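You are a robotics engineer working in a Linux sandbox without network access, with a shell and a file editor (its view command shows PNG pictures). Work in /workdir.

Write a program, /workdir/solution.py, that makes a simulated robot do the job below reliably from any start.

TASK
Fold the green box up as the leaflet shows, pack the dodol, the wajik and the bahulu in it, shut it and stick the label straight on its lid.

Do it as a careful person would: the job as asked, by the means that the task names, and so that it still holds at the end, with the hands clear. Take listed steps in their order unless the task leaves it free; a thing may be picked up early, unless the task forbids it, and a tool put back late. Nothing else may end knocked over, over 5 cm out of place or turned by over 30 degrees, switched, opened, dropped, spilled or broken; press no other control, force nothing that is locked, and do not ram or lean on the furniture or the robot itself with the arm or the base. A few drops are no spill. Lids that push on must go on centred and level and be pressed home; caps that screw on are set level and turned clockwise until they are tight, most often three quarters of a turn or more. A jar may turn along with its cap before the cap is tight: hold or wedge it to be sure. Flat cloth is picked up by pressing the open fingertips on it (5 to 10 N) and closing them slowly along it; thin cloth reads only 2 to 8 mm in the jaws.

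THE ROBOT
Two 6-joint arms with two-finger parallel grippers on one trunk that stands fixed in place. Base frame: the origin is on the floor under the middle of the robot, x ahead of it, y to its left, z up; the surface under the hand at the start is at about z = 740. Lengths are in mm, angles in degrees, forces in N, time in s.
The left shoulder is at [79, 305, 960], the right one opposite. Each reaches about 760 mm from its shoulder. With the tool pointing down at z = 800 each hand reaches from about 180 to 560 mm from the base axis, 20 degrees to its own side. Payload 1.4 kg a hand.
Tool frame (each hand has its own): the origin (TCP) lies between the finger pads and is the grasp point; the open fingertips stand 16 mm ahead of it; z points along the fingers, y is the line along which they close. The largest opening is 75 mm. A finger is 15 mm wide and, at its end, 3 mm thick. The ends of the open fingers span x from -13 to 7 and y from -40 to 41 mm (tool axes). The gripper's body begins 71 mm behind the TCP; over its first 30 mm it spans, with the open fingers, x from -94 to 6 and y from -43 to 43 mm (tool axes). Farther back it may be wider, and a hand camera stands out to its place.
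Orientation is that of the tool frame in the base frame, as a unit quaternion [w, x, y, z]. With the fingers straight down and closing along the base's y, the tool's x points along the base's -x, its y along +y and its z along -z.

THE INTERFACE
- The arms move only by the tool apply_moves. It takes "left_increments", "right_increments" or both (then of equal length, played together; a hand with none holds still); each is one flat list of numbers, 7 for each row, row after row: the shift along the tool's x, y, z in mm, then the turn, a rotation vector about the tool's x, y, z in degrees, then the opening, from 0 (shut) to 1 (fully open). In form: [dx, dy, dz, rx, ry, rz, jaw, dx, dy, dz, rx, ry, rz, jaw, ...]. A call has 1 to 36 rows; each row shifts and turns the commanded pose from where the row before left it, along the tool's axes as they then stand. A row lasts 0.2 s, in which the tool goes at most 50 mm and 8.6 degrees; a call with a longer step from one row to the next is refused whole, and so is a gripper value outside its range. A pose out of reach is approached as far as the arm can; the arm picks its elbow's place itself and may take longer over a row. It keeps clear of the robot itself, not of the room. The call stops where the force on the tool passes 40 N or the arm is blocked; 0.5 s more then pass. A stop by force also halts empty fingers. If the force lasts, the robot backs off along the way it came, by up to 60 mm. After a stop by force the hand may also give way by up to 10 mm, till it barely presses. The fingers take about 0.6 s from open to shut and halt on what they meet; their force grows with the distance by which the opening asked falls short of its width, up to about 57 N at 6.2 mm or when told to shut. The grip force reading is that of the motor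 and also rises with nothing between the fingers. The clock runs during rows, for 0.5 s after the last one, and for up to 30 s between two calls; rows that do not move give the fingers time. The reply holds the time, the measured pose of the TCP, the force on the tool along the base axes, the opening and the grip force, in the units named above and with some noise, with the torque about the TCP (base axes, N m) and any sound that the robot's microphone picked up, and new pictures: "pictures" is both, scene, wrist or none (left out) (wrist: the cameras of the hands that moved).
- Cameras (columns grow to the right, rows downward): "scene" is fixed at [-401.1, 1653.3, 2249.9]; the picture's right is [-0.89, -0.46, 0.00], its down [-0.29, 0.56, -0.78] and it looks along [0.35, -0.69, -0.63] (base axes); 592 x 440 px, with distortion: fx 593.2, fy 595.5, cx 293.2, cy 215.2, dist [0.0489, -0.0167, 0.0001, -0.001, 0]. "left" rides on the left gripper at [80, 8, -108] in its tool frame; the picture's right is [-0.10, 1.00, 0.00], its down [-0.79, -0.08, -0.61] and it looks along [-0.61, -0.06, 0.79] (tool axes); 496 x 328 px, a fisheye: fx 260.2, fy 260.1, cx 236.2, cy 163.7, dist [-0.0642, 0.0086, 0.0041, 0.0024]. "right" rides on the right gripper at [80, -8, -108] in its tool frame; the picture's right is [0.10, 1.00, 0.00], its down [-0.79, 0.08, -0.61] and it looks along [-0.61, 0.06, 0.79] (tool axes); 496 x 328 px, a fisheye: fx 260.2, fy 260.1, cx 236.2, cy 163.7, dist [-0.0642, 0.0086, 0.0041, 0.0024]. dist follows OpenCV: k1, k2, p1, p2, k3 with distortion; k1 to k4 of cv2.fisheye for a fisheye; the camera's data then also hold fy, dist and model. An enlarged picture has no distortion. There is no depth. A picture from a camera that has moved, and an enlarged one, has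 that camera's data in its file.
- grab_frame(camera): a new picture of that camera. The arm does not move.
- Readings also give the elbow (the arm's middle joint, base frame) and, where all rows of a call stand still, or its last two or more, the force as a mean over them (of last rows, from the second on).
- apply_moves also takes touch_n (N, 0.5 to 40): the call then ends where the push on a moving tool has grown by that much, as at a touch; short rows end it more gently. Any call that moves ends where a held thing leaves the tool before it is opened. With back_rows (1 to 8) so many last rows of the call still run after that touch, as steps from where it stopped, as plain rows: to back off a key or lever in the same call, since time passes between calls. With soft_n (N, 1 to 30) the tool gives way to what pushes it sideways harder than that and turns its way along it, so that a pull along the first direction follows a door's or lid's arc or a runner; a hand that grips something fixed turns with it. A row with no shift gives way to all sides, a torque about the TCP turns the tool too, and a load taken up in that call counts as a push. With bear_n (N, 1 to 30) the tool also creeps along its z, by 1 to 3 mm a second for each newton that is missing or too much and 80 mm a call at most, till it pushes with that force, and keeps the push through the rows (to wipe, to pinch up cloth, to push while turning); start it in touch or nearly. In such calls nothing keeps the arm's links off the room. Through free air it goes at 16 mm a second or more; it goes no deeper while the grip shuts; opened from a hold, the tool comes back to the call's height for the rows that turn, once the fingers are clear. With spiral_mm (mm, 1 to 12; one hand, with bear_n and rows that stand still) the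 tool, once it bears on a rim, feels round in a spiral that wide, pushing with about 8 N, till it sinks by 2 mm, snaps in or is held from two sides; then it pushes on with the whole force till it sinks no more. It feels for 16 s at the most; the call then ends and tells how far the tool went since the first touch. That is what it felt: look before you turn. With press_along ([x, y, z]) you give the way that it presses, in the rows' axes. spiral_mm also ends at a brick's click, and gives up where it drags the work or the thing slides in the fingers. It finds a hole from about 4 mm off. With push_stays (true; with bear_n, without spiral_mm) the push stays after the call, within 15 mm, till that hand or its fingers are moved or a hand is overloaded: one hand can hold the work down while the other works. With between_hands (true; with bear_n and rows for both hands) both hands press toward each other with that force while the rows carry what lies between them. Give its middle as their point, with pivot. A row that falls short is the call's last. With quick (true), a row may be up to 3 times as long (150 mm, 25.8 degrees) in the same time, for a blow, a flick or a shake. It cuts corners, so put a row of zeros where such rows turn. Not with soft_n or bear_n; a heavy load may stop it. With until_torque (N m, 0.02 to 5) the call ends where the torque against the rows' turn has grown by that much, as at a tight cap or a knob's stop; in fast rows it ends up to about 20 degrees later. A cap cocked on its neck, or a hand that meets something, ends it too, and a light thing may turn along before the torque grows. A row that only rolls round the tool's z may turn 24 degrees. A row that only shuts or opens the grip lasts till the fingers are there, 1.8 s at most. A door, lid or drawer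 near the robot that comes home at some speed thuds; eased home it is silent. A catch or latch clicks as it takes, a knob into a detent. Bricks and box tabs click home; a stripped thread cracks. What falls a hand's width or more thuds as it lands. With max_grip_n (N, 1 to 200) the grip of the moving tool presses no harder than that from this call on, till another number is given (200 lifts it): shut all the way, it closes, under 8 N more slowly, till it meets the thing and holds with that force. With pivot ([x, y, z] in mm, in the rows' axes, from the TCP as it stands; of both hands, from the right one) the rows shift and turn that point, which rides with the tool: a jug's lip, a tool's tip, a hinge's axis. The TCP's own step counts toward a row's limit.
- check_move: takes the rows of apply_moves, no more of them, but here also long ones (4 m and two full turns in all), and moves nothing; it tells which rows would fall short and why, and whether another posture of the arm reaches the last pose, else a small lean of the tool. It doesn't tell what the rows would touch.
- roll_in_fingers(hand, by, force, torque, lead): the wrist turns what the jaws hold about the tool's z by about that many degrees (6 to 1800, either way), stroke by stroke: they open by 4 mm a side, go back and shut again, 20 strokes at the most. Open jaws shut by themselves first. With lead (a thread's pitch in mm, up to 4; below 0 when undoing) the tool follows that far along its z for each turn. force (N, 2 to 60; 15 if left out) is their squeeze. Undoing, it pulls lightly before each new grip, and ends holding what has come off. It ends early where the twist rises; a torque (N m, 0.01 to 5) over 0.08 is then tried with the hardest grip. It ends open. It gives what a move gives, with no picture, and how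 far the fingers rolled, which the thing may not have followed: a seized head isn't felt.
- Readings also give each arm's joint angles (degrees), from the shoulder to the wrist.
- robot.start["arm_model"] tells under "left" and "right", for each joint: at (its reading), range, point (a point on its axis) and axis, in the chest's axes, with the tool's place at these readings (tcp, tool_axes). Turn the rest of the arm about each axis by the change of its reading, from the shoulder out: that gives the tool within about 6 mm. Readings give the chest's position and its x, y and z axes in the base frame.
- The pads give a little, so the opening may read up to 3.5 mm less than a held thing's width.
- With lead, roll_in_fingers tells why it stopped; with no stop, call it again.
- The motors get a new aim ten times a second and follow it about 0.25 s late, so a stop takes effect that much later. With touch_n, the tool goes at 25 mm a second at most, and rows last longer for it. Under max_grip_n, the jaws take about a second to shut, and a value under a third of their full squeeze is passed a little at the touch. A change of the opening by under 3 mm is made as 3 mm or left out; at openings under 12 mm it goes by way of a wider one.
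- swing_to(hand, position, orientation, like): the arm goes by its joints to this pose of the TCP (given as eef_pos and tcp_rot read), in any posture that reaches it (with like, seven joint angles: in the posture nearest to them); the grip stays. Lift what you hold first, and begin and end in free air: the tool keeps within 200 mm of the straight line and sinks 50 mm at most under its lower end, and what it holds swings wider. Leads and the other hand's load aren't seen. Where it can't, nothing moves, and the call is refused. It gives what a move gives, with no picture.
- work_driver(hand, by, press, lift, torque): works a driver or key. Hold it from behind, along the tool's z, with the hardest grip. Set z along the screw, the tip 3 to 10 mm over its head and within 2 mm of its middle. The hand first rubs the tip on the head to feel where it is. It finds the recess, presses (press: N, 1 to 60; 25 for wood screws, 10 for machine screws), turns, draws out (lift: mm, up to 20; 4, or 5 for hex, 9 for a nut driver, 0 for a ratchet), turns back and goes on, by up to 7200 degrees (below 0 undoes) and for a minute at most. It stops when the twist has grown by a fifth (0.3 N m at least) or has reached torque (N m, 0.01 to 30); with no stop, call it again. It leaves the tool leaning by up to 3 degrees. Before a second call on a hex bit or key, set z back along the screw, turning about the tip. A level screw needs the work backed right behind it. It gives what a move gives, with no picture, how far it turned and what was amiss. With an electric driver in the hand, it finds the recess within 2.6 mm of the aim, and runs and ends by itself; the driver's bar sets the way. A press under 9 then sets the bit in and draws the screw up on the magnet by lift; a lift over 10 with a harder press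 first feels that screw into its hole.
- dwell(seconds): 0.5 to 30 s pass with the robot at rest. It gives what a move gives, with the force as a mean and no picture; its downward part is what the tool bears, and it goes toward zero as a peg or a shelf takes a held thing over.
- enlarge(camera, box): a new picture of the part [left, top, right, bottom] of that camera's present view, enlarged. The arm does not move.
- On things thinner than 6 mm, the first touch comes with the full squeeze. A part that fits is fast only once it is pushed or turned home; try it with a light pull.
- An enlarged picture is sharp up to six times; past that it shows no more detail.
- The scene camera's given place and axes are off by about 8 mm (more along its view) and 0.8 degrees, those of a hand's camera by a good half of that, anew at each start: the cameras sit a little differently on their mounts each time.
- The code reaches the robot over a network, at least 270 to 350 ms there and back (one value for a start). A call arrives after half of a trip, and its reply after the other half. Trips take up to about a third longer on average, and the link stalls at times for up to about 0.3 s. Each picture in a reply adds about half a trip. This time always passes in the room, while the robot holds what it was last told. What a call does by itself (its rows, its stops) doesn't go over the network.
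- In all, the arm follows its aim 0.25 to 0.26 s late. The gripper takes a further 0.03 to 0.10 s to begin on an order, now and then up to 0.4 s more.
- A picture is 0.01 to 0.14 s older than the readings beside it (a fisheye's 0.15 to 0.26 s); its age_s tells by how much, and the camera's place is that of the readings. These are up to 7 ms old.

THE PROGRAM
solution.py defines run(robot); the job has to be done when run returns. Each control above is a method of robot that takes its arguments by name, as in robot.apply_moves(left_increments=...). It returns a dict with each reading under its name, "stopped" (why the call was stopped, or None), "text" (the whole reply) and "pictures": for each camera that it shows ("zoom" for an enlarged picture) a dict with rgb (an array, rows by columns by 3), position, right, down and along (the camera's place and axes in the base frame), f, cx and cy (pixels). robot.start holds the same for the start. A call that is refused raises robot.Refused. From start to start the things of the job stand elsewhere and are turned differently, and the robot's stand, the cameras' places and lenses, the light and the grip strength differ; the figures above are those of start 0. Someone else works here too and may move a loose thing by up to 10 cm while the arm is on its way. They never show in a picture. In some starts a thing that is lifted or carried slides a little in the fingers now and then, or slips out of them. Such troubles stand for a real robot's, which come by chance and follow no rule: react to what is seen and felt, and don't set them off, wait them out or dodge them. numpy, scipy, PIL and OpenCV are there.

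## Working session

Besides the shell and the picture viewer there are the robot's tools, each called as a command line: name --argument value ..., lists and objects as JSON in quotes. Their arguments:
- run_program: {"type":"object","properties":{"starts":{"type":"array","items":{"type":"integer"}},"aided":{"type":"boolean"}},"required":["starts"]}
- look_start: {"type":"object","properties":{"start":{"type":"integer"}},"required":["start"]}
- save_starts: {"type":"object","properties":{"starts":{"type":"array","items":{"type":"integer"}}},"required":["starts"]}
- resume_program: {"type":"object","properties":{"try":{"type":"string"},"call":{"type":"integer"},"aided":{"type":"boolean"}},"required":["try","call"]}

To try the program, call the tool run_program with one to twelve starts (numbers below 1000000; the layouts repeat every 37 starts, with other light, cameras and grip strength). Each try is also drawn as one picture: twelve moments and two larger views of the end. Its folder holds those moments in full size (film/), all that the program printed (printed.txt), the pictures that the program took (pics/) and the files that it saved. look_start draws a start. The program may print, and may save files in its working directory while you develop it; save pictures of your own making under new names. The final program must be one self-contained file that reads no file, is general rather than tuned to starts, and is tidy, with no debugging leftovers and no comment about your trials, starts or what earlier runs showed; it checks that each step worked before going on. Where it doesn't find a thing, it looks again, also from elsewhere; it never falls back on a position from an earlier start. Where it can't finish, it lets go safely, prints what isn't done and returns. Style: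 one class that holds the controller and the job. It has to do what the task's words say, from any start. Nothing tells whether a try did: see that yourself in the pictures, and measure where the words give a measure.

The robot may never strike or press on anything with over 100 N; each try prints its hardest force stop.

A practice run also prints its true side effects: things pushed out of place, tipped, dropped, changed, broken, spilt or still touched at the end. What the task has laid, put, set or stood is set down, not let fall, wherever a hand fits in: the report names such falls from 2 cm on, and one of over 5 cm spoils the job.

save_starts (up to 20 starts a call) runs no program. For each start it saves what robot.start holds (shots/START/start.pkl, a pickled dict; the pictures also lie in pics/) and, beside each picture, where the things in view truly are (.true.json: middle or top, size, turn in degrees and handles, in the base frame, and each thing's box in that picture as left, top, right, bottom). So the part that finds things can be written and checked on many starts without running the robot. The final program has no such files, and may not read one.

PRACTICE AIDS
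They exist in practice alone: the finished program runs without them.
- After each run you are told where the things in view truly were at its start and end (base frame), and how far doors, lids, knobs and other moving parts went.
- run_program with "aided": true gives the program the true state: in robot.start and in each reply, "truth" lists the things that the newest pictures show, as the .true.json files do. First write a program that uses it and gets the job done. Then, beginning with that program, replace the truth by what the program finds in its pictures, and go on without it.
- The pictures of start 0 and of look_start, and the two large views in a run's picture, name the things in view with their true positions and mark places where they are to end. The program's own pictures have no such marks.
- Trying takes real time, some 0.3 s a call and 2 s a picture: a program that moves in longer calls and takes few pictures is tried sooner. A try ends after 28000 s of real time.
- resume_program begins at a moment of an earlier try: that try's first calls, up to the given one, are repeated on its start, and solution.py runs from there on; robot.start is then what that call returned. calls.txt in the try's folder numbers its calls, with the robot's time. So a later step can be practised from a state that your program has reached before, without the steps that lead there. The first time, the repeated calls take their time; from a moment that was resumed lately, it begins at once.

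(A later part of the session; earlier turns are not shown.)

View /tmp/a.png

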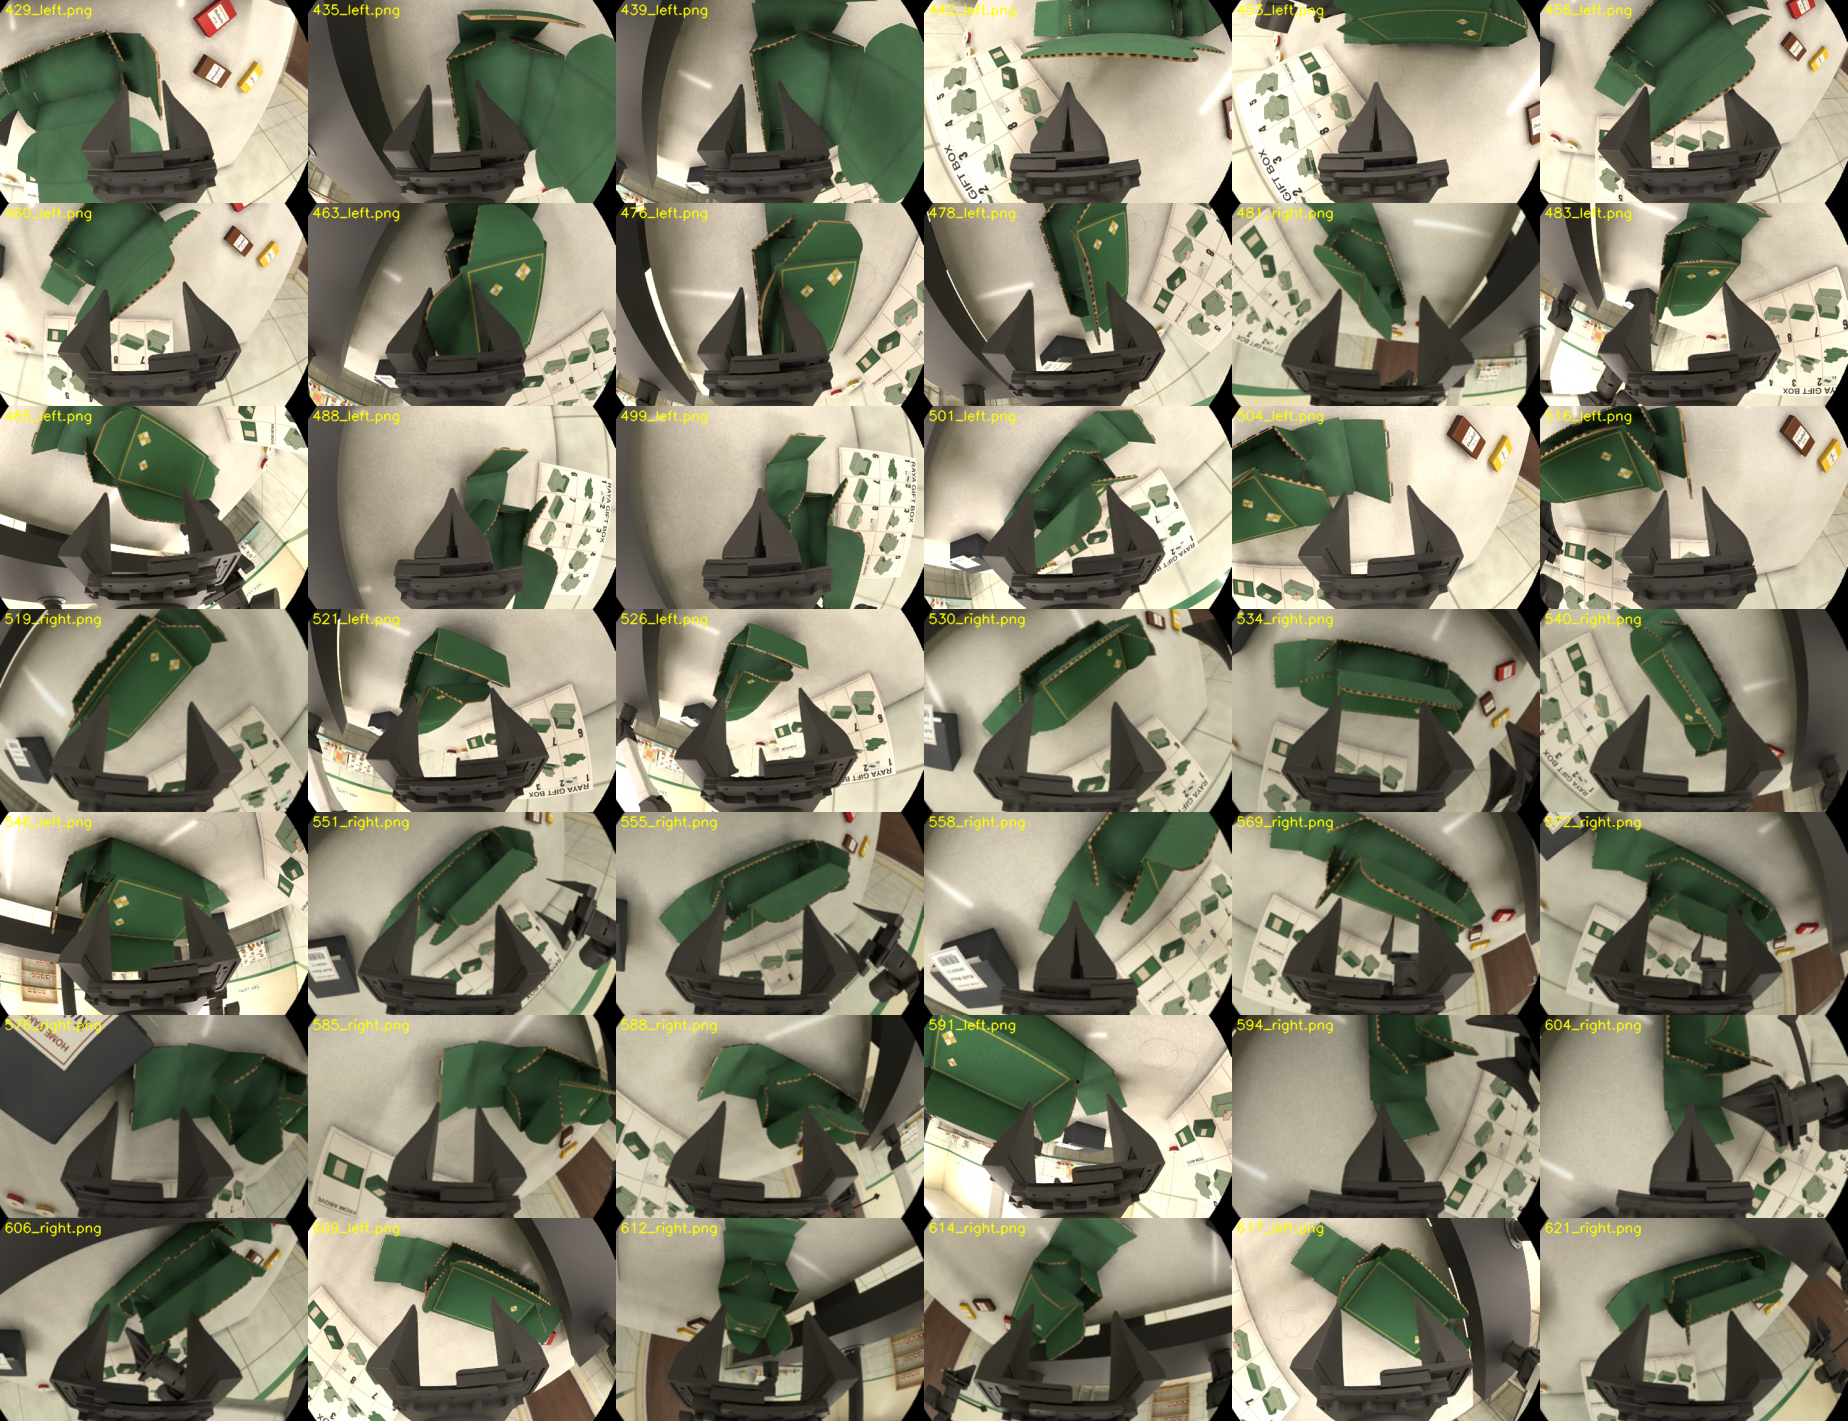

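```bash
cd /workdir && cat > /tmp/e1.py <<'E'
from ed import edit
edit('25_things.py',
 ('''        """Notes the sweets that a view shows whole, or in part if they are in the box. Returns their poses."""
''','''        """Notes the sweets that a view shows whole, or in part if they are in the box. Returns their poses.

        The card's cut edges have a wrapper's hue, so a sweet that is known to lie on the table isn't noted as in the box.
        """
'''),
 ('''            if self.in_tray(place) or (news and name not in self.packed):
''','''            if name not in self.things if self.in_tray(place) else news and name not in self.packed:
'''))
edit('30_plan.py',
 ('''    def variants(self, step, h, place, margin, count, bias=None):
        """Some of the variants of a step that a hand can do with the box at a place, the best first."""
        index = np.flatnonzero(step.gaps[h] > 0)
''','''    def backed(self, step, index, place):
        """Whether there is table under the flat card wherever some variants of a step press on it."""
        goals, at = (v[index][:, step.forces[:, 2] < -2.5] for v in (step.goals, step.at))
        points = (place[..., None, :, :] @ goals @ shift(at))[..., :3, 3]
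        return ((points[..., 0] > self.table_edge - 10) | (points[..., 2] > TABLE + 12)).all(1)

    def variants(self, step, h, place, margin, count, bias=None):
        """Some of the variants of a step that a hand can do with the box at a place, the best first."""
        index = np.flatnonzero(step.gaps[h] > 0)
        index = index[self.backed(step, index, place)]
'''),
 ('''            k, v = choices(range(len(places)), index)
''','''            k, v = choices(range(len(places)), index)
            k, v = np.array([k, v])[:, self.backed(step, v, places[k])]
'''))
E
PYTHONPATH=. python3 /tmp/e1.py; ./mk.sh; cp solution.py /tmp/new1.py; cp /tmp/final048.py solution.py
cat > /tmp/slip.py <<'E'
import sys; sys.path[:0]=['/workdir','/tmp']
from meas import *
for s in eval(sys.argv[1]):
    F,ks=puts(s); p=packer(); W={}
    for h in HANDS:
        col=np.vstack([cv2.imread(f)[::6,::6,::-1].reshape(-1,3) for f in F[:18] if h in f]).astype(np.float32)
        p.arms[h].white=np.median(col[col.min(1)>np.percentile(col.min(1),60)],0)
    for k in ks[-3:]:
        f=F[k]; h=f.split('_')[-1][:-4]; 
        v0=load(p,f'runs/048_start{s}/pics/000_{h}.png'); p.arms[h].learnt=ARM_MEAN.copy(); p.fit_mount(v0)
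        v=load(p,f); tip=p.where(h); bx=unit(tip[:3,1]*(1,1,0)); by=np.cross(Z,bx); by=by*np.sign(by[0]); lean=np.degrees(np.arcsin(tip[:3,2]@by))
        if abs(lean)<10: continue
        lean0=min((24,31,42,55),key=lambda l:abs(l-lean))
        yl=tip[:3,:3]@(spin(Y,lean0*sg)@Z if False else Z) if False else None
        R=tip[:3,:3]; along=R@np.array([-cos(lean0),0,sin(lean0)]); up=R@np.array([-sin(lean0),0,-cos(lean0)])
        low=carry(tip,(6.3,0,0)); offs=np.arange(0.,-92,-1); M=p.wrappers(v)
        name=max(SWEETS,key=lambda n:M[n][80:170,200:280].sum())
        seen=p.sweet_at(v,name,low-3*up+np.outer(offs,along))
        runs=np.flatnonzero(np.diff(np.r_[0,seen,0])).reshape(-1,2)
        print(s,f[-13:],name,lean0,'eye',round(float((p.eye(v)[:3,3]-low)@along)),runs.tolist())
E
python3 /tmp/slip.py "[163,164,165,167,168,169,170,171,172,173]"
```

```text
163 /469_left.png dodol 42 eye -142 [[0, 39]]
163 /499_left.png wajik 42 eye -142 [[0, 46]]
163 /541_left.png bahulu 42 eye -142 [[0, 45]]
164 /600_left.png dodol 42 eye -139 [[11, 47]]
164 /631_left.png dodol 31 eye -128 [[0, 40]]
164 /716_left.png bahulu 31 eye -128 [[0, 44]]
165 /531_left.png wajik 42 eye -134 [[0, 42]]
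165 /603_left.png bahulu 42 eye -134 [[0, 53]]
167 /527_left.png dodol 31 eye -121 [[0, 38]]
167 /569_left.png wajik 42 eye -131 [[0, 36]]
167 /611_left.png bahulu 42 eye -131 [[0, 40]]
168 /740_left.png dodol 31 eye -129 [[0, 41]]
168 /770_left.png wajik 31 eye -129 [[0, 48]]
168 /814_left.png bahulu 31 eye -129 [[0, 49]]
169 /575_left.png wajik 31 eye -120 [[0, 43]]
169 /648_left.png bahulu 31 eye -120 [[0, 46]]
170 /546_left.png dodol 31 eye -126 [[0, 39]]
170 /626_left.png wajik 42 eye -137 [[0, 44]]
170 /669_left.png bahulu 31 eye -126 [[0, 44]]
171 /559_left.png dodol 42 eye -142 [[0, 34]]
171 /590_left.png wajik 42 eye -142 [[0, 43]]
171 /630_left.png bahulu 42 eye -142 [[0, 51]]
172 819_right.png dodol 42 eye -131 [[0, 36]]
172 /852_left.png wajik 31 eye -133 [[0, 32]]
172 /894_left.png bahulu 42 eye -144 [[0, 38]]
173 /517_left.png dodol 31 eye -127 [[0, 48]]
173 /548_left.png wajik 42 eye -138 [[0, 35]]
173 /591_left.png bahulu 31 eye -127 [[0, 52]]
```

```bash
cd /workdir; ls; cat mk.sh; git diff --stat 2>/dev/null | tail -3; diff <(cat /tmp/final048.py) /tmp/new1.py
```

```text
an1.py
an10.py
an11.py
an12.py
an2.py
an20.py
an21.py
an22.py
an23.py
an24.py
an25.py
an26.py
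an27.py
an28.py
an29.py
an3.py
an30.py
an31.py
an32.py
an4.py
an40.py
an41.py
an47.py
an48.py
an49.py
an5.py
an50.py
an6.py
an7.py
an8.py
an9.py
an9.txt
bgdry.sh
blk.py
cal9.pkl
ck.sh
ckl.py
cl.sh
diag.py
dr.sh
dry.py
e1.py
e10.py
e11.py
e2.py
e3.py
e4.py
e5.py
e50.py
e51.py
e52.py
e53.py
e6.py
e60.py
e61.py
e62.py
e63.py
e7.py
e70.py
e71.py
e72.py
e73.py
e8.py
e80.py
e81.py
e9.py
ed.py
ex
feas.py
fl.sh
lay.py
lib0.py
lib1.py
m1.py
m2.py
m3.py
m4.py
m5.py
m6.py
m6b.py
m7.py
m8.py
many.sh
maps.py
maps2.py
mk.sh
mont.py
pics
pst.py
runs
sh.sh
shl.sh
shots
sim
sm.sh
smoke.py
solution.py
sq.sh
src
src_027
src_040
src_042
src_044
src_045
src_046
src_047
src_048
src_old026
src_pre_e2
st.sh
start0
stat.py
t1.py
t2.py
t3.py
t4.py
t5.py
t50.py
t51.py
t52.py
t53.py
t54.py
t55.py
t6.py
t7.py
t75.py
t8.py
t85.py
t86.py
t90.py
t91.py
t92.py
t93.py
tl.sh
v
vis0.py
vw.py
why.py
#!/bin/bash
# mk.sh [experiment]: builds solution.py
cd /workdir
if [ -z "$1" ]; then cat src/*.py > solution.py; elif [ $1 = x2 ]; then cat src/[0-8]*.py ex/dev.py ex/x2.py ex/res.py > solution.py; else cat src/[0-8]*.py ex/dev.py ex/x2.py ex/res.py ex/$1.py > solution.py; fi
python3 -m pyflakes solution.py 2>/dev/null; python3 -c "import ast;ast.parse(open('solution.py').read())"
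1262c1262,1265
<         """Notes the sweets that a view shows whole, or in part if they are in the box. Returns their poses."""
---
>         """Notes the sweets that a view shows whole, or in part if they are in the box. Returns their poses.
> 
>         The card's cut edges have a wrapper's hue, so a sweet that is known to lie on the table isn't noted as in the box.
>         """
1280c1283
<             if self.in_tray(place) or (news and name not in self.packed):
---
>             if name not in self.things if self.in_tray(place) else news and name not in self.packed:
1466a1470,1475
>     def backed(self, step, index, place):
>         """Whether there is table under the flat card wherever some variants of a step press on it."""
>         goals, at = (v[index][:, step.forces[:, 2] < -2.5] for v in (step.goals, step.at))
>         points = (place[..., None, :, :] @ goals @ shift(at))[..., :3, 3]
>         return ((points[..., 0] > self.table_edge - 10) | (points[..., 2] > TABLE + 12)).all(1)
> 
1469a1479
>         index = index[self.backed(step, index, place)]
1532a1543
>             k, v = np.array([k, v])[:, self.backed(step, v, places[k])]
```

```bash
cd /workdir; cat src/30_plan.py
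```

```text
    # ---------------------------------------------------------------- choosing how to do a step

    def step(self, title, run, costs, touch=(), held=False, **phases):
        """A step in the box frame. Its waypoints hold one pose for each of its variants."""
        last = dict(force=np.zeros(3), at=np.zeros(3), angles={})
        for way in sum(phases.values(), []):
            way.update({k: v for k, v in last.items() if way.get(k) is None})
            last = {k: way[k] for k in ("goal", "jaw", "force", "at", "angles")}
        ways = sum(phases.values(), [])
        ways = ways[:1] + [b for a, b in zip(ways, ways[1:]) if b["goal"] is not a["goal"] or b["jaw"] != a["jaw"]]
        s = SimpleNamespace(title=title, run=run, phases=phases, touch=touch, held=held, holders=None, variety=2 + 4 * held,
                            after={}, disturbs=(), mishaps=(), needs=(), spots=None, hold=HOLD, held_from=0, lag=None,
                            goals=np.stack([way["goal"] for way in ways], 1),
                            slabs=[self.slabs(way["angles"]) for way in ways],
                            jaws=np.tile([float(way["jaw"]) for way in ways], (len(costs), 1)),
                            forces=np.array([way["force"] for way in ways], float),
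                            at=np.stack([np.broadcast_to(way["at"], (len(costs), 3)) for way in ways], 1))
        s.gaps = {h: np.min([self.gap(self.hand_balls(h, s.goals[:, k], s.jaws[:, k]), slabs, touch)
                             for k, slabs in enumerate(s.slabs)], 0) + self.slack for h in HANDS}
        s.costs = {h: costs - np.minimum(s.gaps[h], 8) for h in HANDS}
        return s

    def holders(self, step):
        """The ways in which fingertips, shut or spread, can press the box to the table while a step is done."""
        if step.holders is None:
            spots = step.spots or [(x, y, 2 * HALF_CARD) for x in (-152, -120, -80, -45, -15, 15, 45, 80, 120, 152) for y in (-36, -16, 0, 16, 36)]
            grips = [(0, tilt, jaw) for tilt in (0, 14, -14, 27, -27) for jaw in (45, 70)] + [(0, 0, 0)]
            grips += [(tilt * sin(way), tilt * cos(way), 0) for tilt in (14, 27, 39) for way in range(0, 360, 45)]
            spot, roll, grip = choices(range(len(spots)), range(0, 360, 30), range(len(grips)))
            places, tilts, jaws = np.array(spots)[spot], np.array(grips)[grip] * (1, 1, 0), np.array(grips)[grip, 2]
            at = np.c_[-6.3 * np.sign(tilts[:, 1].round()), 2.7 * np.sign(tilts[:, 0].round()), 0 * jaws]
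            goals, on_top = placed(spin(Z, roll) @ spin(Y, 180) @ spin(tilts, -1.0), places, at), places[:, 2] > WALL
            span = abs(goals[:, :2, 1]) * jaws[:, None] / 2
            left, right = (86 if any(h + " outer" in slabs for slabs in step.slabs) else 155 for h in HANDS)
            good = ((places[:, :2] - span > (-left, -47)) & (places[:, :2] + span < (right, 47))).all(1)
            gaps = np.where(jaws == 0 if step.spots else good, 99.0, 0)
            slabs = {(name, slab[0].round().tobytes()): slab for s in step.slabs[::2] for name, slab in s.items()}
            for key in list(slabs)[::-1]:
                k = np.flatnonzero(gaps > 2)
                balls = self.hand_balls("left", shift(Z * 12 * on_top[k, None]) @ goals[k], jaws[k])
                gaps[k] = np.minimum(gaps[k], self.gap(balls, {key: slabs[key]}) + self.slack / 2)
            good = gaps > 2
            costs = norm(tilts) / 5 * (1 + 2 * on_top) + 4 * on_top + abs(places[:, 1]) / 14 - np.minimum(gaps, 8)
            step.holders = SimpleNamespace(
                variety=8, touch=(), lag=None, goals=np.stack([shift(0, 0, 40) @ goals, goals], 1)[good],
                slabs=[step.slabs[0], slabs], jaws=np.c_[jaws, jaws][good], forces=np.array([0 * Z, -step.hold * Z]),
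                at=np.stack([at, at], 1)[good], gaps=dict.fromkeys(HANDS, gaps[good]), costs=dict.fromkeys(HANDS, costs[good]))
        return step.holders

    def backed(self, step, index, place):
        """Whether there is table under the flat card wherever some variants of a step press on it."""
        goals, at = (v[index][:, step.forces[:, 2] < -2.5] for v in (step.goals, step.at))
        points = (place[..., None, :, :] @ goals @ shift(at))[..., :3, 3]
        return ((points[..., 0] > self.table_edge - 10) | (points[..., 2] > TABLE + 12)).all(1)

    def variants(self, step, h, place, margin, count, bias=None):
        """Some of the variants of a step that a hand can do with the box at a place, the best first."""
        index = np.flatnonzero(step.gaps[h] > 0)
        index = index[self.backed(step, index, place)]
        for keys in ([0], [len(step.forces) // 2, -1], slice(None)):
            if not len(index):
                return []
            q, spare = self.motor_angles(h, place @ step.goals[index][:, keys])
            good = (spare.min(1) > 2 + margin / 2) & (abs(np.diff(q, axis=1)).max((1, 2), initial=0) < 200)
            index, q, spare = index[good], q[good], spare[good].min(1)
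        costs = step.costs[h][index] - np.minimum(spare, 10)
        ranks = costs + self.random.uniform(0, step.variety, len(costs))
        if bias is not None:
            ranks += bias[index]
        order, found = np.argsort(ranks), []
        for part in np.split(order, range(count, len(order), count))[:4]:
            if len(found) >= count / 2 or not len(part):
                break
            push = self.torques(self.arms[h], q[part], step.forces @ place[:3, :3].T, step.at[index[part]])
            body = self.body(h, q[part], step.jaws[index[part]], push)
            room = self.room(body, step.touch).min(1)
            if step.lag:
                room = np.minimum(room, step.lag - self.lag(self.arms[h], q[part], push).max(1))
            arm = carry(inv(place), body[:, :, 1, len(self.hand):])
            for k, slabs in enumerate(step.slabs):
                for frame, low, high in slabs.values():
                    room = np.minimum(room, box_distance(carry(inv(frame), arm[:, k]), low, high).min(1) - 42)
            found += [SimpleNamespace(step=step, hand=h, index=index[v], body=body[i], holder=None,
                                      cost=costs[v] - min(room[i], 15)) for i, v in enumerate(part) if room[i] > margin]
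        return sorted(found, key=lambda job: job.cost)

    def arrange(self, step, place, margin=0):
        """The best way to do a step with the box at a place, or None. One of the steps that it needs must be possible too."""
        jobs, margin = [], margin + self.margins.get(step.title, 0)
        for h in HANDS:
            found = self.variants(step, h, place, margin, 12)[:12]
            if found and step.held:
                spots = self.holders(step).goals[:, 1]
                twists = np.array([abs(np.cross(step.goals[job.index, :, :3, 3] - spots[:, None, :3, 3], drag(step.forces))[..., 2]).max(1)
                                   for job in found])
                twists = np.maximum(twists - 3 * step.holders.jaws[:, 0] + 3 * abs(spots[:, 1, 3]) * (spots[:, 2, 3] < 20), 0)
                twists = twists / 25 + 199 * (twists > TWIST)
                middle = np.mean([job.body[:, 1, len(self.fingers):len(self.hand)] for job in found], (0, 1, 2))
                away = np.minimum(norm(carry(place @ spots, (-30, 0, -130)) - middle), 260)
                holders = [holder for bias in (twists.min(0) - away / 8, -away / 4)
                           for holder in self.variants(step.holders, OTHER[h], place, margin, 24, bias)[:24]]
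                if not holders:
                    continue
                bodies = np.array([holder.body[1] for holder in holders])[:, None]
                for job, twist in zip(found, twists):
                    gaps = self.apart(job.body[step.held_from::3], bodies).min(1)
                    costs = (np.array([holder.cost + twist[holder.index] for holder in holders])
                             - np.minimum(gaps, 15) + 199 * (gaps < margin))
                    job.holder, job.cost = holders[costs.argmin()], job.cost + costs.min()
                found = [job for job in found if job.cost < 110 and self.apart(job.body[step.held_from:, None], job.holder.body[:2]).min() > margin]
            jobs += found
        if jobs and step.needs and not any(self.arrange(later, place, margin + 3) for later in step.needs):
            return None
        whim = 5 * self.failures.get(step.title, 0)
        return min(jobs, key=lambda job: job.cost + self.random.uniform(0, whim), default=None)

    def prospects(self, step, places):
        """For many places of the box, the reach that the arms have to spare for a step at best."""
        best = np.full(len(places), -99.0)
        for h in HANDS:
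            index = self.random.permutation(np.flatnonzero(step.gaps[h] > 0))[:30]
            k, v = choices(range(len(places)), index)
            k, v = np.array([k, v])[:, self.backed(step, v, places[k])]
            spare, count = np.full(len(k), 99.0), len(step.forces)
            for key in (count * 2 // 3, 0, count // 2, count - 1):
                if len(k):
                    goals = places[k] @ step.goals[v, key]
                    trunk = box_distance(carry(goals, self.hand[-8:, :3]), *PLATE).min(-1) - 45
                    spare = np.min([spare, self.motor_angles(h, goals)[1], trunk], 0)
                    k, v, spare = k[spare > 4], v[spare > 4], spare[spare > 4]
            np.maximum.at(best, k, spare)
        return np.minimum(best, np.max([self.prospects(later, places) for later in step.needs], 0)) if step.needs else best

    # ---------------------------------------------------------------- doing a step

    def approach(self, job):
        job.place, job.slip, job.holding = self.box, np.eye(4), False
        self.reach(job.hand, self.box @ job.step.goals[job.index, 0], job.step.jaws[job.index, 0], job.body)
        self.rehearse(job)

    def rehearse(self, job, **others):
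        """Makes sure, before anything is touched, that the robot will let the hands go through with a step.

        The check is coarser than the move itself, so a step that has often been turned down is tried all the same.
        """
        title = job.step.title
        fault = self.objection({job.hand: self.ways(job, sum(job.step.phases.values(), [])), **others})
        if fault and self.vetoes.count(title) < 4:
            self.vetoes.append(title)
            self.margins[title] = self.margins.get(title, 0) + 6
            raise Snag("the step would fall short: " + fault)

    def begin(self, job):
        """Brings a hand to its step, with a last look at the box from where it is done."""
        h, planned, angles = job.hand, self.box, dict(self.angles)
        self.approach(job)
        view = self.shoot(h)
        fit = self.look(h, view=view)
        job.place = self.eye(view) @ inv(fit.eye) if fit else self.box
        if (norm(carry(job.place, self.edges.points) - carry(planned, self.edges.points)).max() > 25
                or any(abs(self.angles[name] - angles[name]) > 10 for name in job.step.after)):
            raise Snag("the box is not as it was")
        self.touched = True

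    def hold(self, job):
        """Presses the box to the table with the other hand, which may pinch a panel for that."""
        holder = job.holder
        holder.above, goal = self.box @ holder.step.goals[holder.index, :2]
        self.travel(holder.hand, holder.above, holder.step.jaws[holder.index, 0])
        press = to(goal, force=-job.step.hold * Z, at=holder.step.at[holder.index, 1], rows=2)
        if not job.step.held_from:
            self.rehearse(job, **{holder.hand: press})
        ways = [goal, to(rows=2), to(jaw=0, rows=4)] if holder.step.touch else [shift(0, 0, 7) @ goal, dict(press, force=-3 * Z)]
        self.move({holder.hand: ways + [press]}, 15, max_grip_n=200)
        job.holding = True
        for side in HANDS:
            if side + " outer" in holder.step.touch and self.width(holder.hand) < 5:
                self.doubt_wall(job.step, side)

    @staticmethod
    def ways(job, phase):
        """The waypoints, in the base frame, of a phase of a job, or of some others in the box frame."""
        return [dict(way, goal=job.place @ way["goal"][job.index] @ job.slip, force=job.place[:3, :3] @ way["force"],
                     at=np.broadcast_to(way["at"], (len(way["goal"]), 3))[job.index])
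                for way in (job.step.phases[phase] if isinstance(phase, str) else phase)]

    def play(self, job, phase, **options):
        """Does one phase of a step, or some waypoints. The holder pushes back, and a pinching hand keeps the box from turning about it."""
        ways = self.ways(job, phase)
        plans = {job.hand: ways}
        if job.holding:
            spot = self.arms[job.holder.hand].goal[:3, 3]
            for way in ways if "pinch" in job.step.phases else ():
                way["twist"] = 0.75 * np.cross(spot - way["goal"][:3, 3], way["force"])[2]
            plans[job.holder.hand] = [to(force=-job.step.hold * Z - drag(row[1][:3]) / 2)
                                      for row in self.expand(job.hand, ways, 14)]
        self.move(plans, 14, **options)

    def bend(self, job):
        """Plays the phases that bend creases, holding where told, and lets go."""
        for phase, seconds in job.step.holds.items():
            self.play(job, phase)
            if seconds:
                self.settle(job.hand, within=2.5)
                self.wait(seconds)
        self.play(job, "leave")
        self.end(job)

    def end(self, job):
        if job.holding:
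            holder = job.holder
            self.move({holder.hand: [to(force=0 * Z, rows=2), to(jaw=holder.step.jaws[holder.index, 0], rows=2), holder.above]}, 20)

    def recover(self, snag):
        """Lets go after a step that went wrong and draws both hands back."""
        print("trying again:", snag)
        for h in sorted(HANDS, key=lambda h: -self.arms[h].goal[2, 3]):
            a, other = self.arms[h], self.stance(OTHER[h])
            with suppress(Snag):
                if not a.load:
                    self.move({h: to(force=0 * Z, jaw=max(self.width(h), 30), rows=3)}, max_grip_n=200)
                    self.resync(h)
            free = min(self.gap(self.stance(h)[1], self.box_slabs()) - 25, a.goal[2, 3] - TABLE - 50, self.apart(self.stance(h), other) + 5)
            if a.load or free > 0:
                continue
            aside = unit((a.goal - self.arms[OTHER[h]].goal)[:3, 3] * (1, 1, 0))
            ways = np.array([a.goal @ shift(0, 0, -50), shift(0, 0, 45) @ a.goal @ shift(0, 0, -30), shift(0, 0, 60) @ a.goal,
                             *(shift(spin(Z, turn) @ aside * out + Z * up) @ a.goal
                               for out, up in ((25, 55), (50, 15)) for turn in (0, 45, -45, 90, -90))])
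            q, spare = self.motor_angles(h, ways)
            body = self.body(h, q, a.jaw)
            spare = np.min([spare, self.apart(body, other), self.room(body), 0 * spare], 0)
            with suppress(Snag):
                self.move({h: ways[spare.argmax()]}, 12)
        self.touched = True

    # ---------------------------------------------------------------- moving the box

    def box_room(self, places):
        """What the box has to spare from each thing about it and from the table's edge, at these places.

        Where it is hemmed in, it may go closer, and may push the sweets aside.
        """
        poses = np.array(list(self.folded().values()))[self.edges.panel]
        points = (poses[:, :3, :3] @ self.edges.points[..., None])[..., 0] + poses[:, :3, 3]
        points = points[np.unique((points / 24).round(), axis=0, return_index=True)[1]]
        points = points[norm(np.maximum(abs(points[:, :2] - (0, 40)) - (70, 60), 0)) > 0].astype(np.float32)
        gaps = [box_distance(carry((inv(frame) @ places).astype(np.float32), points), *np.float32([low, high])).min(-1) - 12
                + (2 * self.slack if name in SWEETS else min(self.slack / 2, 6))
                for name, (frame, low, high) in {**self.obstacles, "plate": (np.eye(4), *PLATE)}.items()]
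        floor = carry(places, np.c_[self.panels["floor"].outline, np.zeros(4)])
        weight = carry(places, points.mean(0))[..., 0]
        edge = self.table_edge - self.slack / 2
        return np.stack([*gaps, floor[..., 0].min(-1) - edge - 5, weight - edge - 80], -1)

    def slide_map(self):
        """A grid of places for the box, how far it has to slide to each, and each one's predecessor on the way."""
        middle = np.array([0, 50 * cos(min(self.angles["back"], 90)), 0])
        x, y, yaw = *carry(self.box, middle)[:2], heading(self.box)
        axes = (x + 20 * np.arange(-((x - 200) // 20), 1 + max(540 - x, 0) // 20),
                y + 20 * np.arange(-(max(y + 180, 0) // 20), 1 + max(180 - y, 0) // 20), yaw + 8.0 * np.arange(-16, 17))
        grid = np.stack(choices(*axes), -1)
        places, start = planar(*grid.T) @ shift(-middle), norm(grid - (x, y, yaw)).argmin()
        room = np.vstack([self.box_room(part) for part in np.array_split(places, 12)])
        free = np.flatnonzero((room >= np.minimum(room[start] - 2, 0)).all(1))
        room = room[free].min(1)
        i, j = cKDTree(grid[free] / (20, 20, 8)).query_pairs(1.8, output_type="ndarray").T
        lengths = norm((grid[free[i]] - grid[free[j]]) * (1, 1, 2)) * (1 + np.clip(12 - room[i], 0, 30) / 12)
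        far, before = dijkstra(coo_matrix((lengths, (i, j)), (len(free),) * 2), False, np.searchsorted(free, start), True)
        return places[free], far + 3 * np.clip(15 - room, 0, 30), before

    def slide_job(self, grips, way):
        """The best of some grips with which a hand can take the box along a way, or along most of it."""
        jobs = []
        for job in grips:
            h = job.hand
            q, spare = self.motor_angles(h, way @ job.step.goals[job.index, -2:, None])
            body = self.body(h, q[0], 40)
            jumps = abs(np.diff(q[0], axis=0, prepend=q[0, :1])).max(1)
            ends = np.cumprod((spare[0] > 3) & (jumps < 100) & (self.room(body) > 0)) * (spare[1] > 2)
            count = np.flatnonzero(ends).max(initial=0) + 1
            if count > 1:
                jobs.append(SimpleNamespace(**{**vars(job), "body": np.concatenate([job.body, body[:count]]), "way": way[:count]}))
                if count == len(way):
                    break
        return max(jobs, key=lambda job: len(job.way), default=None)

    def shift_for(self, steps):
        """A job that slides the box to where some of these steps can be done, or toward such a place."""
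        grips = sorted((job for step in self.handles() for h in HANDS for job in self.variants(step, h, self.box, 0, 30)),
                       key=lambda job: job.cost)
        if not grips:
            return None
        places, far, before = self.slide_map()
        some = np.flatnonzero(np.isfinite(far) & (before >= 0))
        some = some[np.argsort(self.random.exponential(1, len(some)) * (far[some] + 100) ** 2)[:260]]
        if not len(some):
            return None
        spare = np.array([self.prospects(step, places[some]) for step in steps])
        aims = np.array([next(iter(step.after), step.title) for step in steps])
        worth = sum(np.where(spare[aims == aim].max(0) > 4, 120 + 4 * np.minimum(spare[aims == aim].max(0), 20), 0) for aim in set(aims))
        jobs, tries = [], 0
        for k in np.argsort(far[some] - worth):
            hopeful = [step for step, margin in zip(steps, spare[:, k]) if margin > 4]
            tries += len(hopeful)
            if any(self.arrange(step, places[some[k]], max(5 - self.slack / 4, 1)) for step in hopeful):
                path = [some[k]]
                while before[path[0]] >= 0:
                    path.insert(0, before[path[0]])
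                job = self.slide_job(grips, places[path])
                if job and len(job.way) == len(path):
                    return job
                jobs += [(len(path) - 1.3 * len(job.way), job)] if job else []
            if len(jobs) > 5 or tries > 150:
                break
        return min(jobs, key=lambda pair: pair[0])[1] if jobs else None

    def slide(self, job):
        """Takes the box along a way: by a pinched flap, or ahead of open fingers."""
        other, pinched = OTHER[job.hand], "pinch" in job.step.phases
        if min(self.gap(self.stance(other)[1], self.slabs(place=place)) for place in job.way) < 20:
            self.park(other)
        self.begin(job)
        self.pinch(job) if pinched else self.play(job, "near")
        grip = job.step.phases["pinch" if pinched else "near"][-1]["goal"][job.index] @ job.slip
        self.move({job.hand: [to(place @ grip, force=-1.5 * Z * pinched) for place in job.way[1:]] + [to(rows=2)]}, 16 if pinched else 8)
        job.place = job.way[-1]
        self.box_places.append(np.r_[job.place[:2, 3], heading(job.place)])
        self.adjust()
        self.play(job, "leave")
```

```bash
cd /workdir; cat /tmp/meas.py; cat /tmp/edge.py | head -40; cat dr.sh st.sh; cat /tmp/fin.py; grep -n "def shift" -A12 src/0*.py; sed -n '/def notice/,/^    def seek/p' src/25_things.py
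```

```text
import os; os.environ['OPENBLAS_NUM_THREADS']='1'
import sys,pickle,json,glob; sys.path[:0]=['/workdir','/tmp']
from final048 import *
from puts import puts
cv2.setNumThreads(1)
def packer():
    st=pickle.load(open('/workdir/shots/0/start.pkl','rb')); p=Packer(SimpleNamespace(start=st))
    for n in p.angles:
        for k,v in dict(outer=90,top=90,inner=90,front=89,back=89,ear=90,tuck=24,lid=0,wing=0).items():
            if n.split()[-1]==k: p.angles[n]=float(v)
    p.table_edge=100
    return p
def load(p,f):
    c=json.load(open(f[:-3]+'json')); c['rgb']=cv2.imread(f)[...,::-1].copy(); h=f.split('_')[-1][:-4]
    tip=camera_pose(c)@inv(p.arms[h].mount); tcp=tip@shift(0,0,-TIP); x,y,z,w=Rotation.from_matrix(tcp[:3,:3]).as_quat()
    p.reply={**p.reply,h+'_eef_pos':tcp[:3,3],h+'_tcp_rot':[w,x,y,z]}
    return p.prepare(h,c)
def fitted(p,f):
    v=load(p,f); p.unsure={n:(15. if n.split()[-1] in('lid','tuck','wing') else 1.5) for n in p.unsure}
    fits=[p.fit_box(v,inv(pl)@p.eye(v),{},(25,6,4,20),(20,16,12,8,5,3,2,2)) for pl in p.spot_box(v,{})]
    if not fits: return v,None
    fit=max(fits,key=lambda f:f.score)
    fits=[p.fit_box(v,shift(a)@fit.eye,fit.angles,(3,1,1.5,5),(6,4,3,2,2)) for a in(0*X,8*X,-8*X,6*Y,-6*Y)]
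    return v,max(fits,key=lambda f:f.score)
if __name__=='__main__':
  for s in eval(sys.argv[1]):
    F,ks=puts(s); p=packer(); p.packed={}
    col=np.vstack([cv2.imread(f)[::6,::6,::-1].reshape(-1,3) for f in F[:9] if 'left' in f]).astype(np.float32)
    p.arms['left'].white=np.median(col[col.min(1)>np.percentile(col.min(1),60)],0)
    for k in ks:
        f=F[k+1]
        if 'left' not in f: continue
        p.packed={'dodol':shift(0,0,3)}
        v,fit=fitted(p,f)
        if not fit or fit.hits<50: print(s,f[-12:],'no fit'); continue
        pickle.dump((v,fit,p.arms['left'].white),open(f'/tmp/m_{s}_{f[-12:-9]}.pkl','wb'))
        W=p.wrappers(v); out=[]
        xs,ys=np.meshgrid(np.arange(-92.,93),np.arange(-60.,61)); pts=np.stack([xs,ys,21+0*xs],-1)
        px=project(v.camera,carry(inv(fit.eye),pts))
        for n in SWEETS:
            m=sample(np.float32(W[n]),px,0)>.5; m=cv2.morphologyEx(np.uint8(m),cv2.MORPH_OPEN,np.ones((3,3),np.uint8))>0
            if m.sum()>500: out.append(f'{n} x {np.median(xs[m]):.0f} front {np.percentile(ys[m],1):.0f} back {np.percentile(ys[m],99):.0f}')
        top=np.stack([sample(v.rgb[...,i],px,0) for i in(2,1,0)],-1)[::-1]; cv2.imwrite(f'/tmp/top_{s}_{f[-12:-9]}.png',top)
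        print(s,f[-12:],'share %.2f'%fit.share,'eye',fit.eye[:3,3].round(),out,flush=True)
import sys; sys.path[:0]=['/workdir','/tmp']
from meas import *
from mont import mont
def pics(s):
    num=lambda f:int(os.path.basename(f).split('_')[0])
    return sorted((f for f in glob.glob(f'/workdir/runs/048_start{s}/pics/*.png') if 'scene' not in f),key=lambda f:(num(f),f))
def setpose(p,h,tip):
    tcp=tip@shift(0,0,-TIP); x,y,z,w=Rotation.from_matrix(tcp[:3,:3]).as_quat(); p.reply={**p.reply,h+'_eef_pos':tcp[:3,3],h+'_tcp_rot':[w,x,y,z]}
def bearings(s,P=Packer):
    st=pickle.load(open('/workdir/shots/0/start.pkl','rb')); p=P(SimpleNamespace(start=st)); F=pics(s)
    load(p,F[1]); views=[load(p,f) for f in F[:2]]
    for v in views: p.fit_mount(v); p.look(v.hand,v)
    for f in F[2:20]:
        h=f.split('_')[-1][:-4]; o=OTHER[h]; setpose(p,o,pose(aimed(-Z,(-1,-.3*SIDE[o],0)),PARK*(1,SIDE[o],1)))
        views.append(load(p,f)); p.look(h,views[-1])
    for h in HANDS:
        c=np.vstack([v.rgb[::6,::6].reshape(-1,3) for v in views if v.hand==h]); p.arms[h].white=np.median(c[c.min(1)>np.percentile(c.min(1),60)],0)
    p.table_edge=p.find_table_edge(views); return p,views,F
def draw(p,v,x,im=None,col=(0,0,255)):
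    im=v.camera['rgb'][...,::-1].copy() if im is None else im; L=carry(inv(p.eye(v)),np.c_[np.full(200,x),np.linspace(-500,500,200),np.full(200,TABLE)])
    for u in project(v.camera,L[L[:,2]>20]): cv2.circle(im,tuple(u.astype(int)),1,col,-1)
    return im
if __name__=='__main__':
    p,views,F=bearings(166); print('edge',p.table_edge,p.box_places[-1]); pickle.dump((p.__dict__|dict(robot=None),views),open('/tmp/b166.pkl','wb'))
    more=[load(p,f) for f in F if int(os.path.basename(f)[:3]) in (134,139,143,153)]
    mont([draw(p,v,p.table_edge) for v in views+more],'/tmp/a.png',6,.62)
#!/bin/bash
# dr.sh "starts" from stop
cd /workdir; python3 -c "print(*$1,sep='\n')" | xargs -P2 -I{} timeout ${T:-240} python3 dry.py "[{}]" $2 $3 > v/dry.txt 2>&1; sort -n v/dry.txt
#!/bin/bash
# st.sh start steps: a short stand-in run of solution.py
cd /workdir; cp solution.py /tmp/keep.py; echo "STEPS = ${2:-3}" >> solution.py; timeout 400 python3 sim/go.py $1; cp /tmp/keep.py solution.py
grep -v '  look' sim/out/run_start$1/out.txt | cut -c1-150 | tail -${3:-6}
import sys, os, time
os.environ['OPENBLAS_NUM_THREADS']='1'; sys.path.insert(0,'/workdir/sim'); import sim
G={}; exec(open('/workdir/solution.py').read(),G); G['PATIENCE']=100
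P=G['Packer']; np=G['np']
def fm(p,view):
    h=view.hand; a=p.arms[h]; a.mean[12:18]=a.learnt[12:18]=p.robot.err[h][12:18]; a.weight[12:18,12:18]=np.diag(np.repeat((.1,.6),3)**-2.)
P.fit_mount=fm
os.makedirs('/tmp/finrun',exist_ok=True); os.chdir('/tmp/finrun')
r=sim.Robot(22); r.film=False; r.log=sys.stdout
p=P(r); p.work(); print(p.reply['t'], {k:round(v) for k,v in p.angles.items() if abs(v)>3})
p.slack=8; t=p.reply['t']; p.inspect('left',{},elsewhere=p.slack>4); print('inspected',p.unseen,p.reply['t']-t)
src/00_head.py:60:def shift(*v):
src/00_head.py-61-    return pose(place=v[0] if len(v) == 1 else v)
src/00_head.py-62-
src/00_head.py-63-
src/00_head.py-64-def spin(axis, angle):
src/00_head.py-65-    """Rotation matrices about an axis, or about rotation vectors if the angle is 1."""
src/00_head.py-66-    vectors = np.asarray(angle, float)[..., None] * axis
src/00_head.py-67-    return Rotation.from_rotvec(vectors.reshape(-1, 3), degrees=True).as_matrix().reshape(*vectors.shape, 3)
src/00_head.py-68-
src/00_head.py-69-
src/00_head.py-70-def swing(point, axis, angle):
src/00_head.py-71-    """The motion that turns about a line."""
src/00_head.py-72-    turn = spin(np.asarray(axis, float), angle)
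    def notice(self, view):
        """Notes the sweets that a view shows whole, or in part if they are in the box. Returns their poses.

        The card's cut edges have a wrapper's hue, so a sweet that is known to lie on the table isn't noted as in the box.
        """
        found = {}
        for name, mask in self.wrappers(view).items():
            mask = cv2.morphologyEx(np.uint8(mask) * view.free, cv2.MORPH_OPEN, np.ones((2, 2), np.uint8))
            options = []
            for place, sides in self.footprints(view, cv2.morphologyEx(mask, cv2.MORPH_CLOSE, np.ones((7, 7), np.uint8))):
                far = norm(place[:3, 3] - self.eye(view)[:3, 3])
                off = abs(sides - SWEET[:2]).max() / (4.2 + 0.012 * far)
                if off < 1 + 2 * self.in_tray(place) and far < 700 and self.table_edge < place[0, 3] < self.table_edge + 620:
                    options.append((off, far, place))
            if not options:
                continue
            off, far, place = min(options, key=lambda option: option[0])
            if name in self.packed and self.in_tray(place):
                kept = self.box @ self.packed[name] @ shift(0, 0, -2 * HALF_CARD)
                place = kept if off > 1 or norm((kept - place)[:2, 3]) < 10 else place
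            found[name], (old_far, old) = place, self.things.get(name, (999, np.eye(4)))
            news = far < max(old_far, 330) or norm(old[:3, 3] - place[:3, 3]) > 0.04 * far
            if name not in self.things if self.in_tray(place) else news and name not in self.packed:
                self.note(name, place, far)
        return found

    def spot_label(self, view, middle, reach, on_lid=False):
        """The pose of the light label within reach of a point: on the dark lid, or standing out from the dark feeder."""
        red, eye = view.rgb[..., 0] / np.percentile(view.rgb[..., 0], 90), self.eye(view)
        light = np.where(view.free & (on_lid | (view.green < 0.2 * view.light + 3)), red, np.nan)

        def shades(places, points):
            frames = inv(eye) @ planar(*places.T, middle[2])
            return sample(light, project(view.camera, carry(frames, np.c_[points, 0 * points[:, 0]])))

        def share(hits, values):
            return hits.sum(1) / (hits.shape[1] - 0.5 * np.isnan(values).sum(1))

        def match(places):
            paper, ground = shades(places, np.transpose(choices((-21, 0, 21), (-5, 10, 22, 33)))), shades(places, dark)
            around = shades(places, beyond)
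            hidden = (carry(inv(planar(*places.T)), eye[:3, 3])[:, :2] - (0, 44)) @ np.sign(np.fix((beyond - (0, 44)) / 70)).T > 50
            below = eye[0, 3] + (carry(planar(*places.T), np.c_[beyond, 0 * beyond[:, 0]])[..., 0] - eye[0, 3]) * (eye[2, 3] - TABLE) / (eye[2, 3] - middle[2])
            around = np.where(hidden | (below < max(self.table_edge, PLATE[1][0] + 25) + 10) | on_lid, np.nan, around)
            return share(paper > 0.6, paper) * share(ground < 0.55, ground) ** 2 * (1 - (around < 0.45).sum(1) / 6).clip(0)

        dark = np.transpose(choices((-46, -40, 40, 46), (2, 22, 44)))
        dark = np.vstack([dark, -dark] if on_lid else [dark, np.transpose(choices((-44, -15, 15, 44), (52, 70, 86)))])
        beyond = np.array([(x, y) for x in (-76, 76) for y in (5, 30, 58, 85)] + [(x, y) for x in (-44, -14, 14, 44) for y in (-56, 118)])
        places = np.stack(choices(*(np.arange(-reach, reach, 10.0) + v for v in middle[:2]), [0]), -1)
        places = places[(places[:, 0] > self.table_edge + 40) & (norm(places[:, :2] - eye[:2, 3]) < 1.8 * (eye[2, 3] - middle[2]))]
        ring = np.c_[cos(np.arange(0, 360, 30)), sin(np.arange(0, 360, 30))]
        places = places[((shades(places, 20 * ring) > 0.6).sum(1) > 6) & ((shades(places, 56 * ring) < 0.55).sum(1) > 3)]
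        if not len(places):
            return None
        places = (places[:, None] + np.outer(np.arange(0, 360, 15), Z)).reshape(-1, 3)
        places = places[np.argsort(-match(places))[:8]]
        rim = np.array([(1, -1), (1, 1), (-1, 1), (-1, -1), (1, -1)]) * LABEL / 2
        points, ways = dotted(rim if on_lid else np.maximum(rim[:4], (-99, -6)), 5)
        for size in (6, 4, 3, 2, 1, 0.6, 0.4):
            places = np.vstack([places, np.repeat(places, 60, 0) + self.random.normal(0, size, (60 * len(places), 3))])
            inner, outer = (shades(places, points + ways[:, ::-1] * (d, -d)) for d in (-min(size, 1) - 0.6, size + 0.8))
            places = places[np.argsort(-np.nan_to_num(inner - outer).mean(1) - match(places) * min(size / 2, 1))[:8]]
        return planar(*places[0], middle[2]) if match(places[:1])[0] > 0.75 else None

    def seek_label(self):
```

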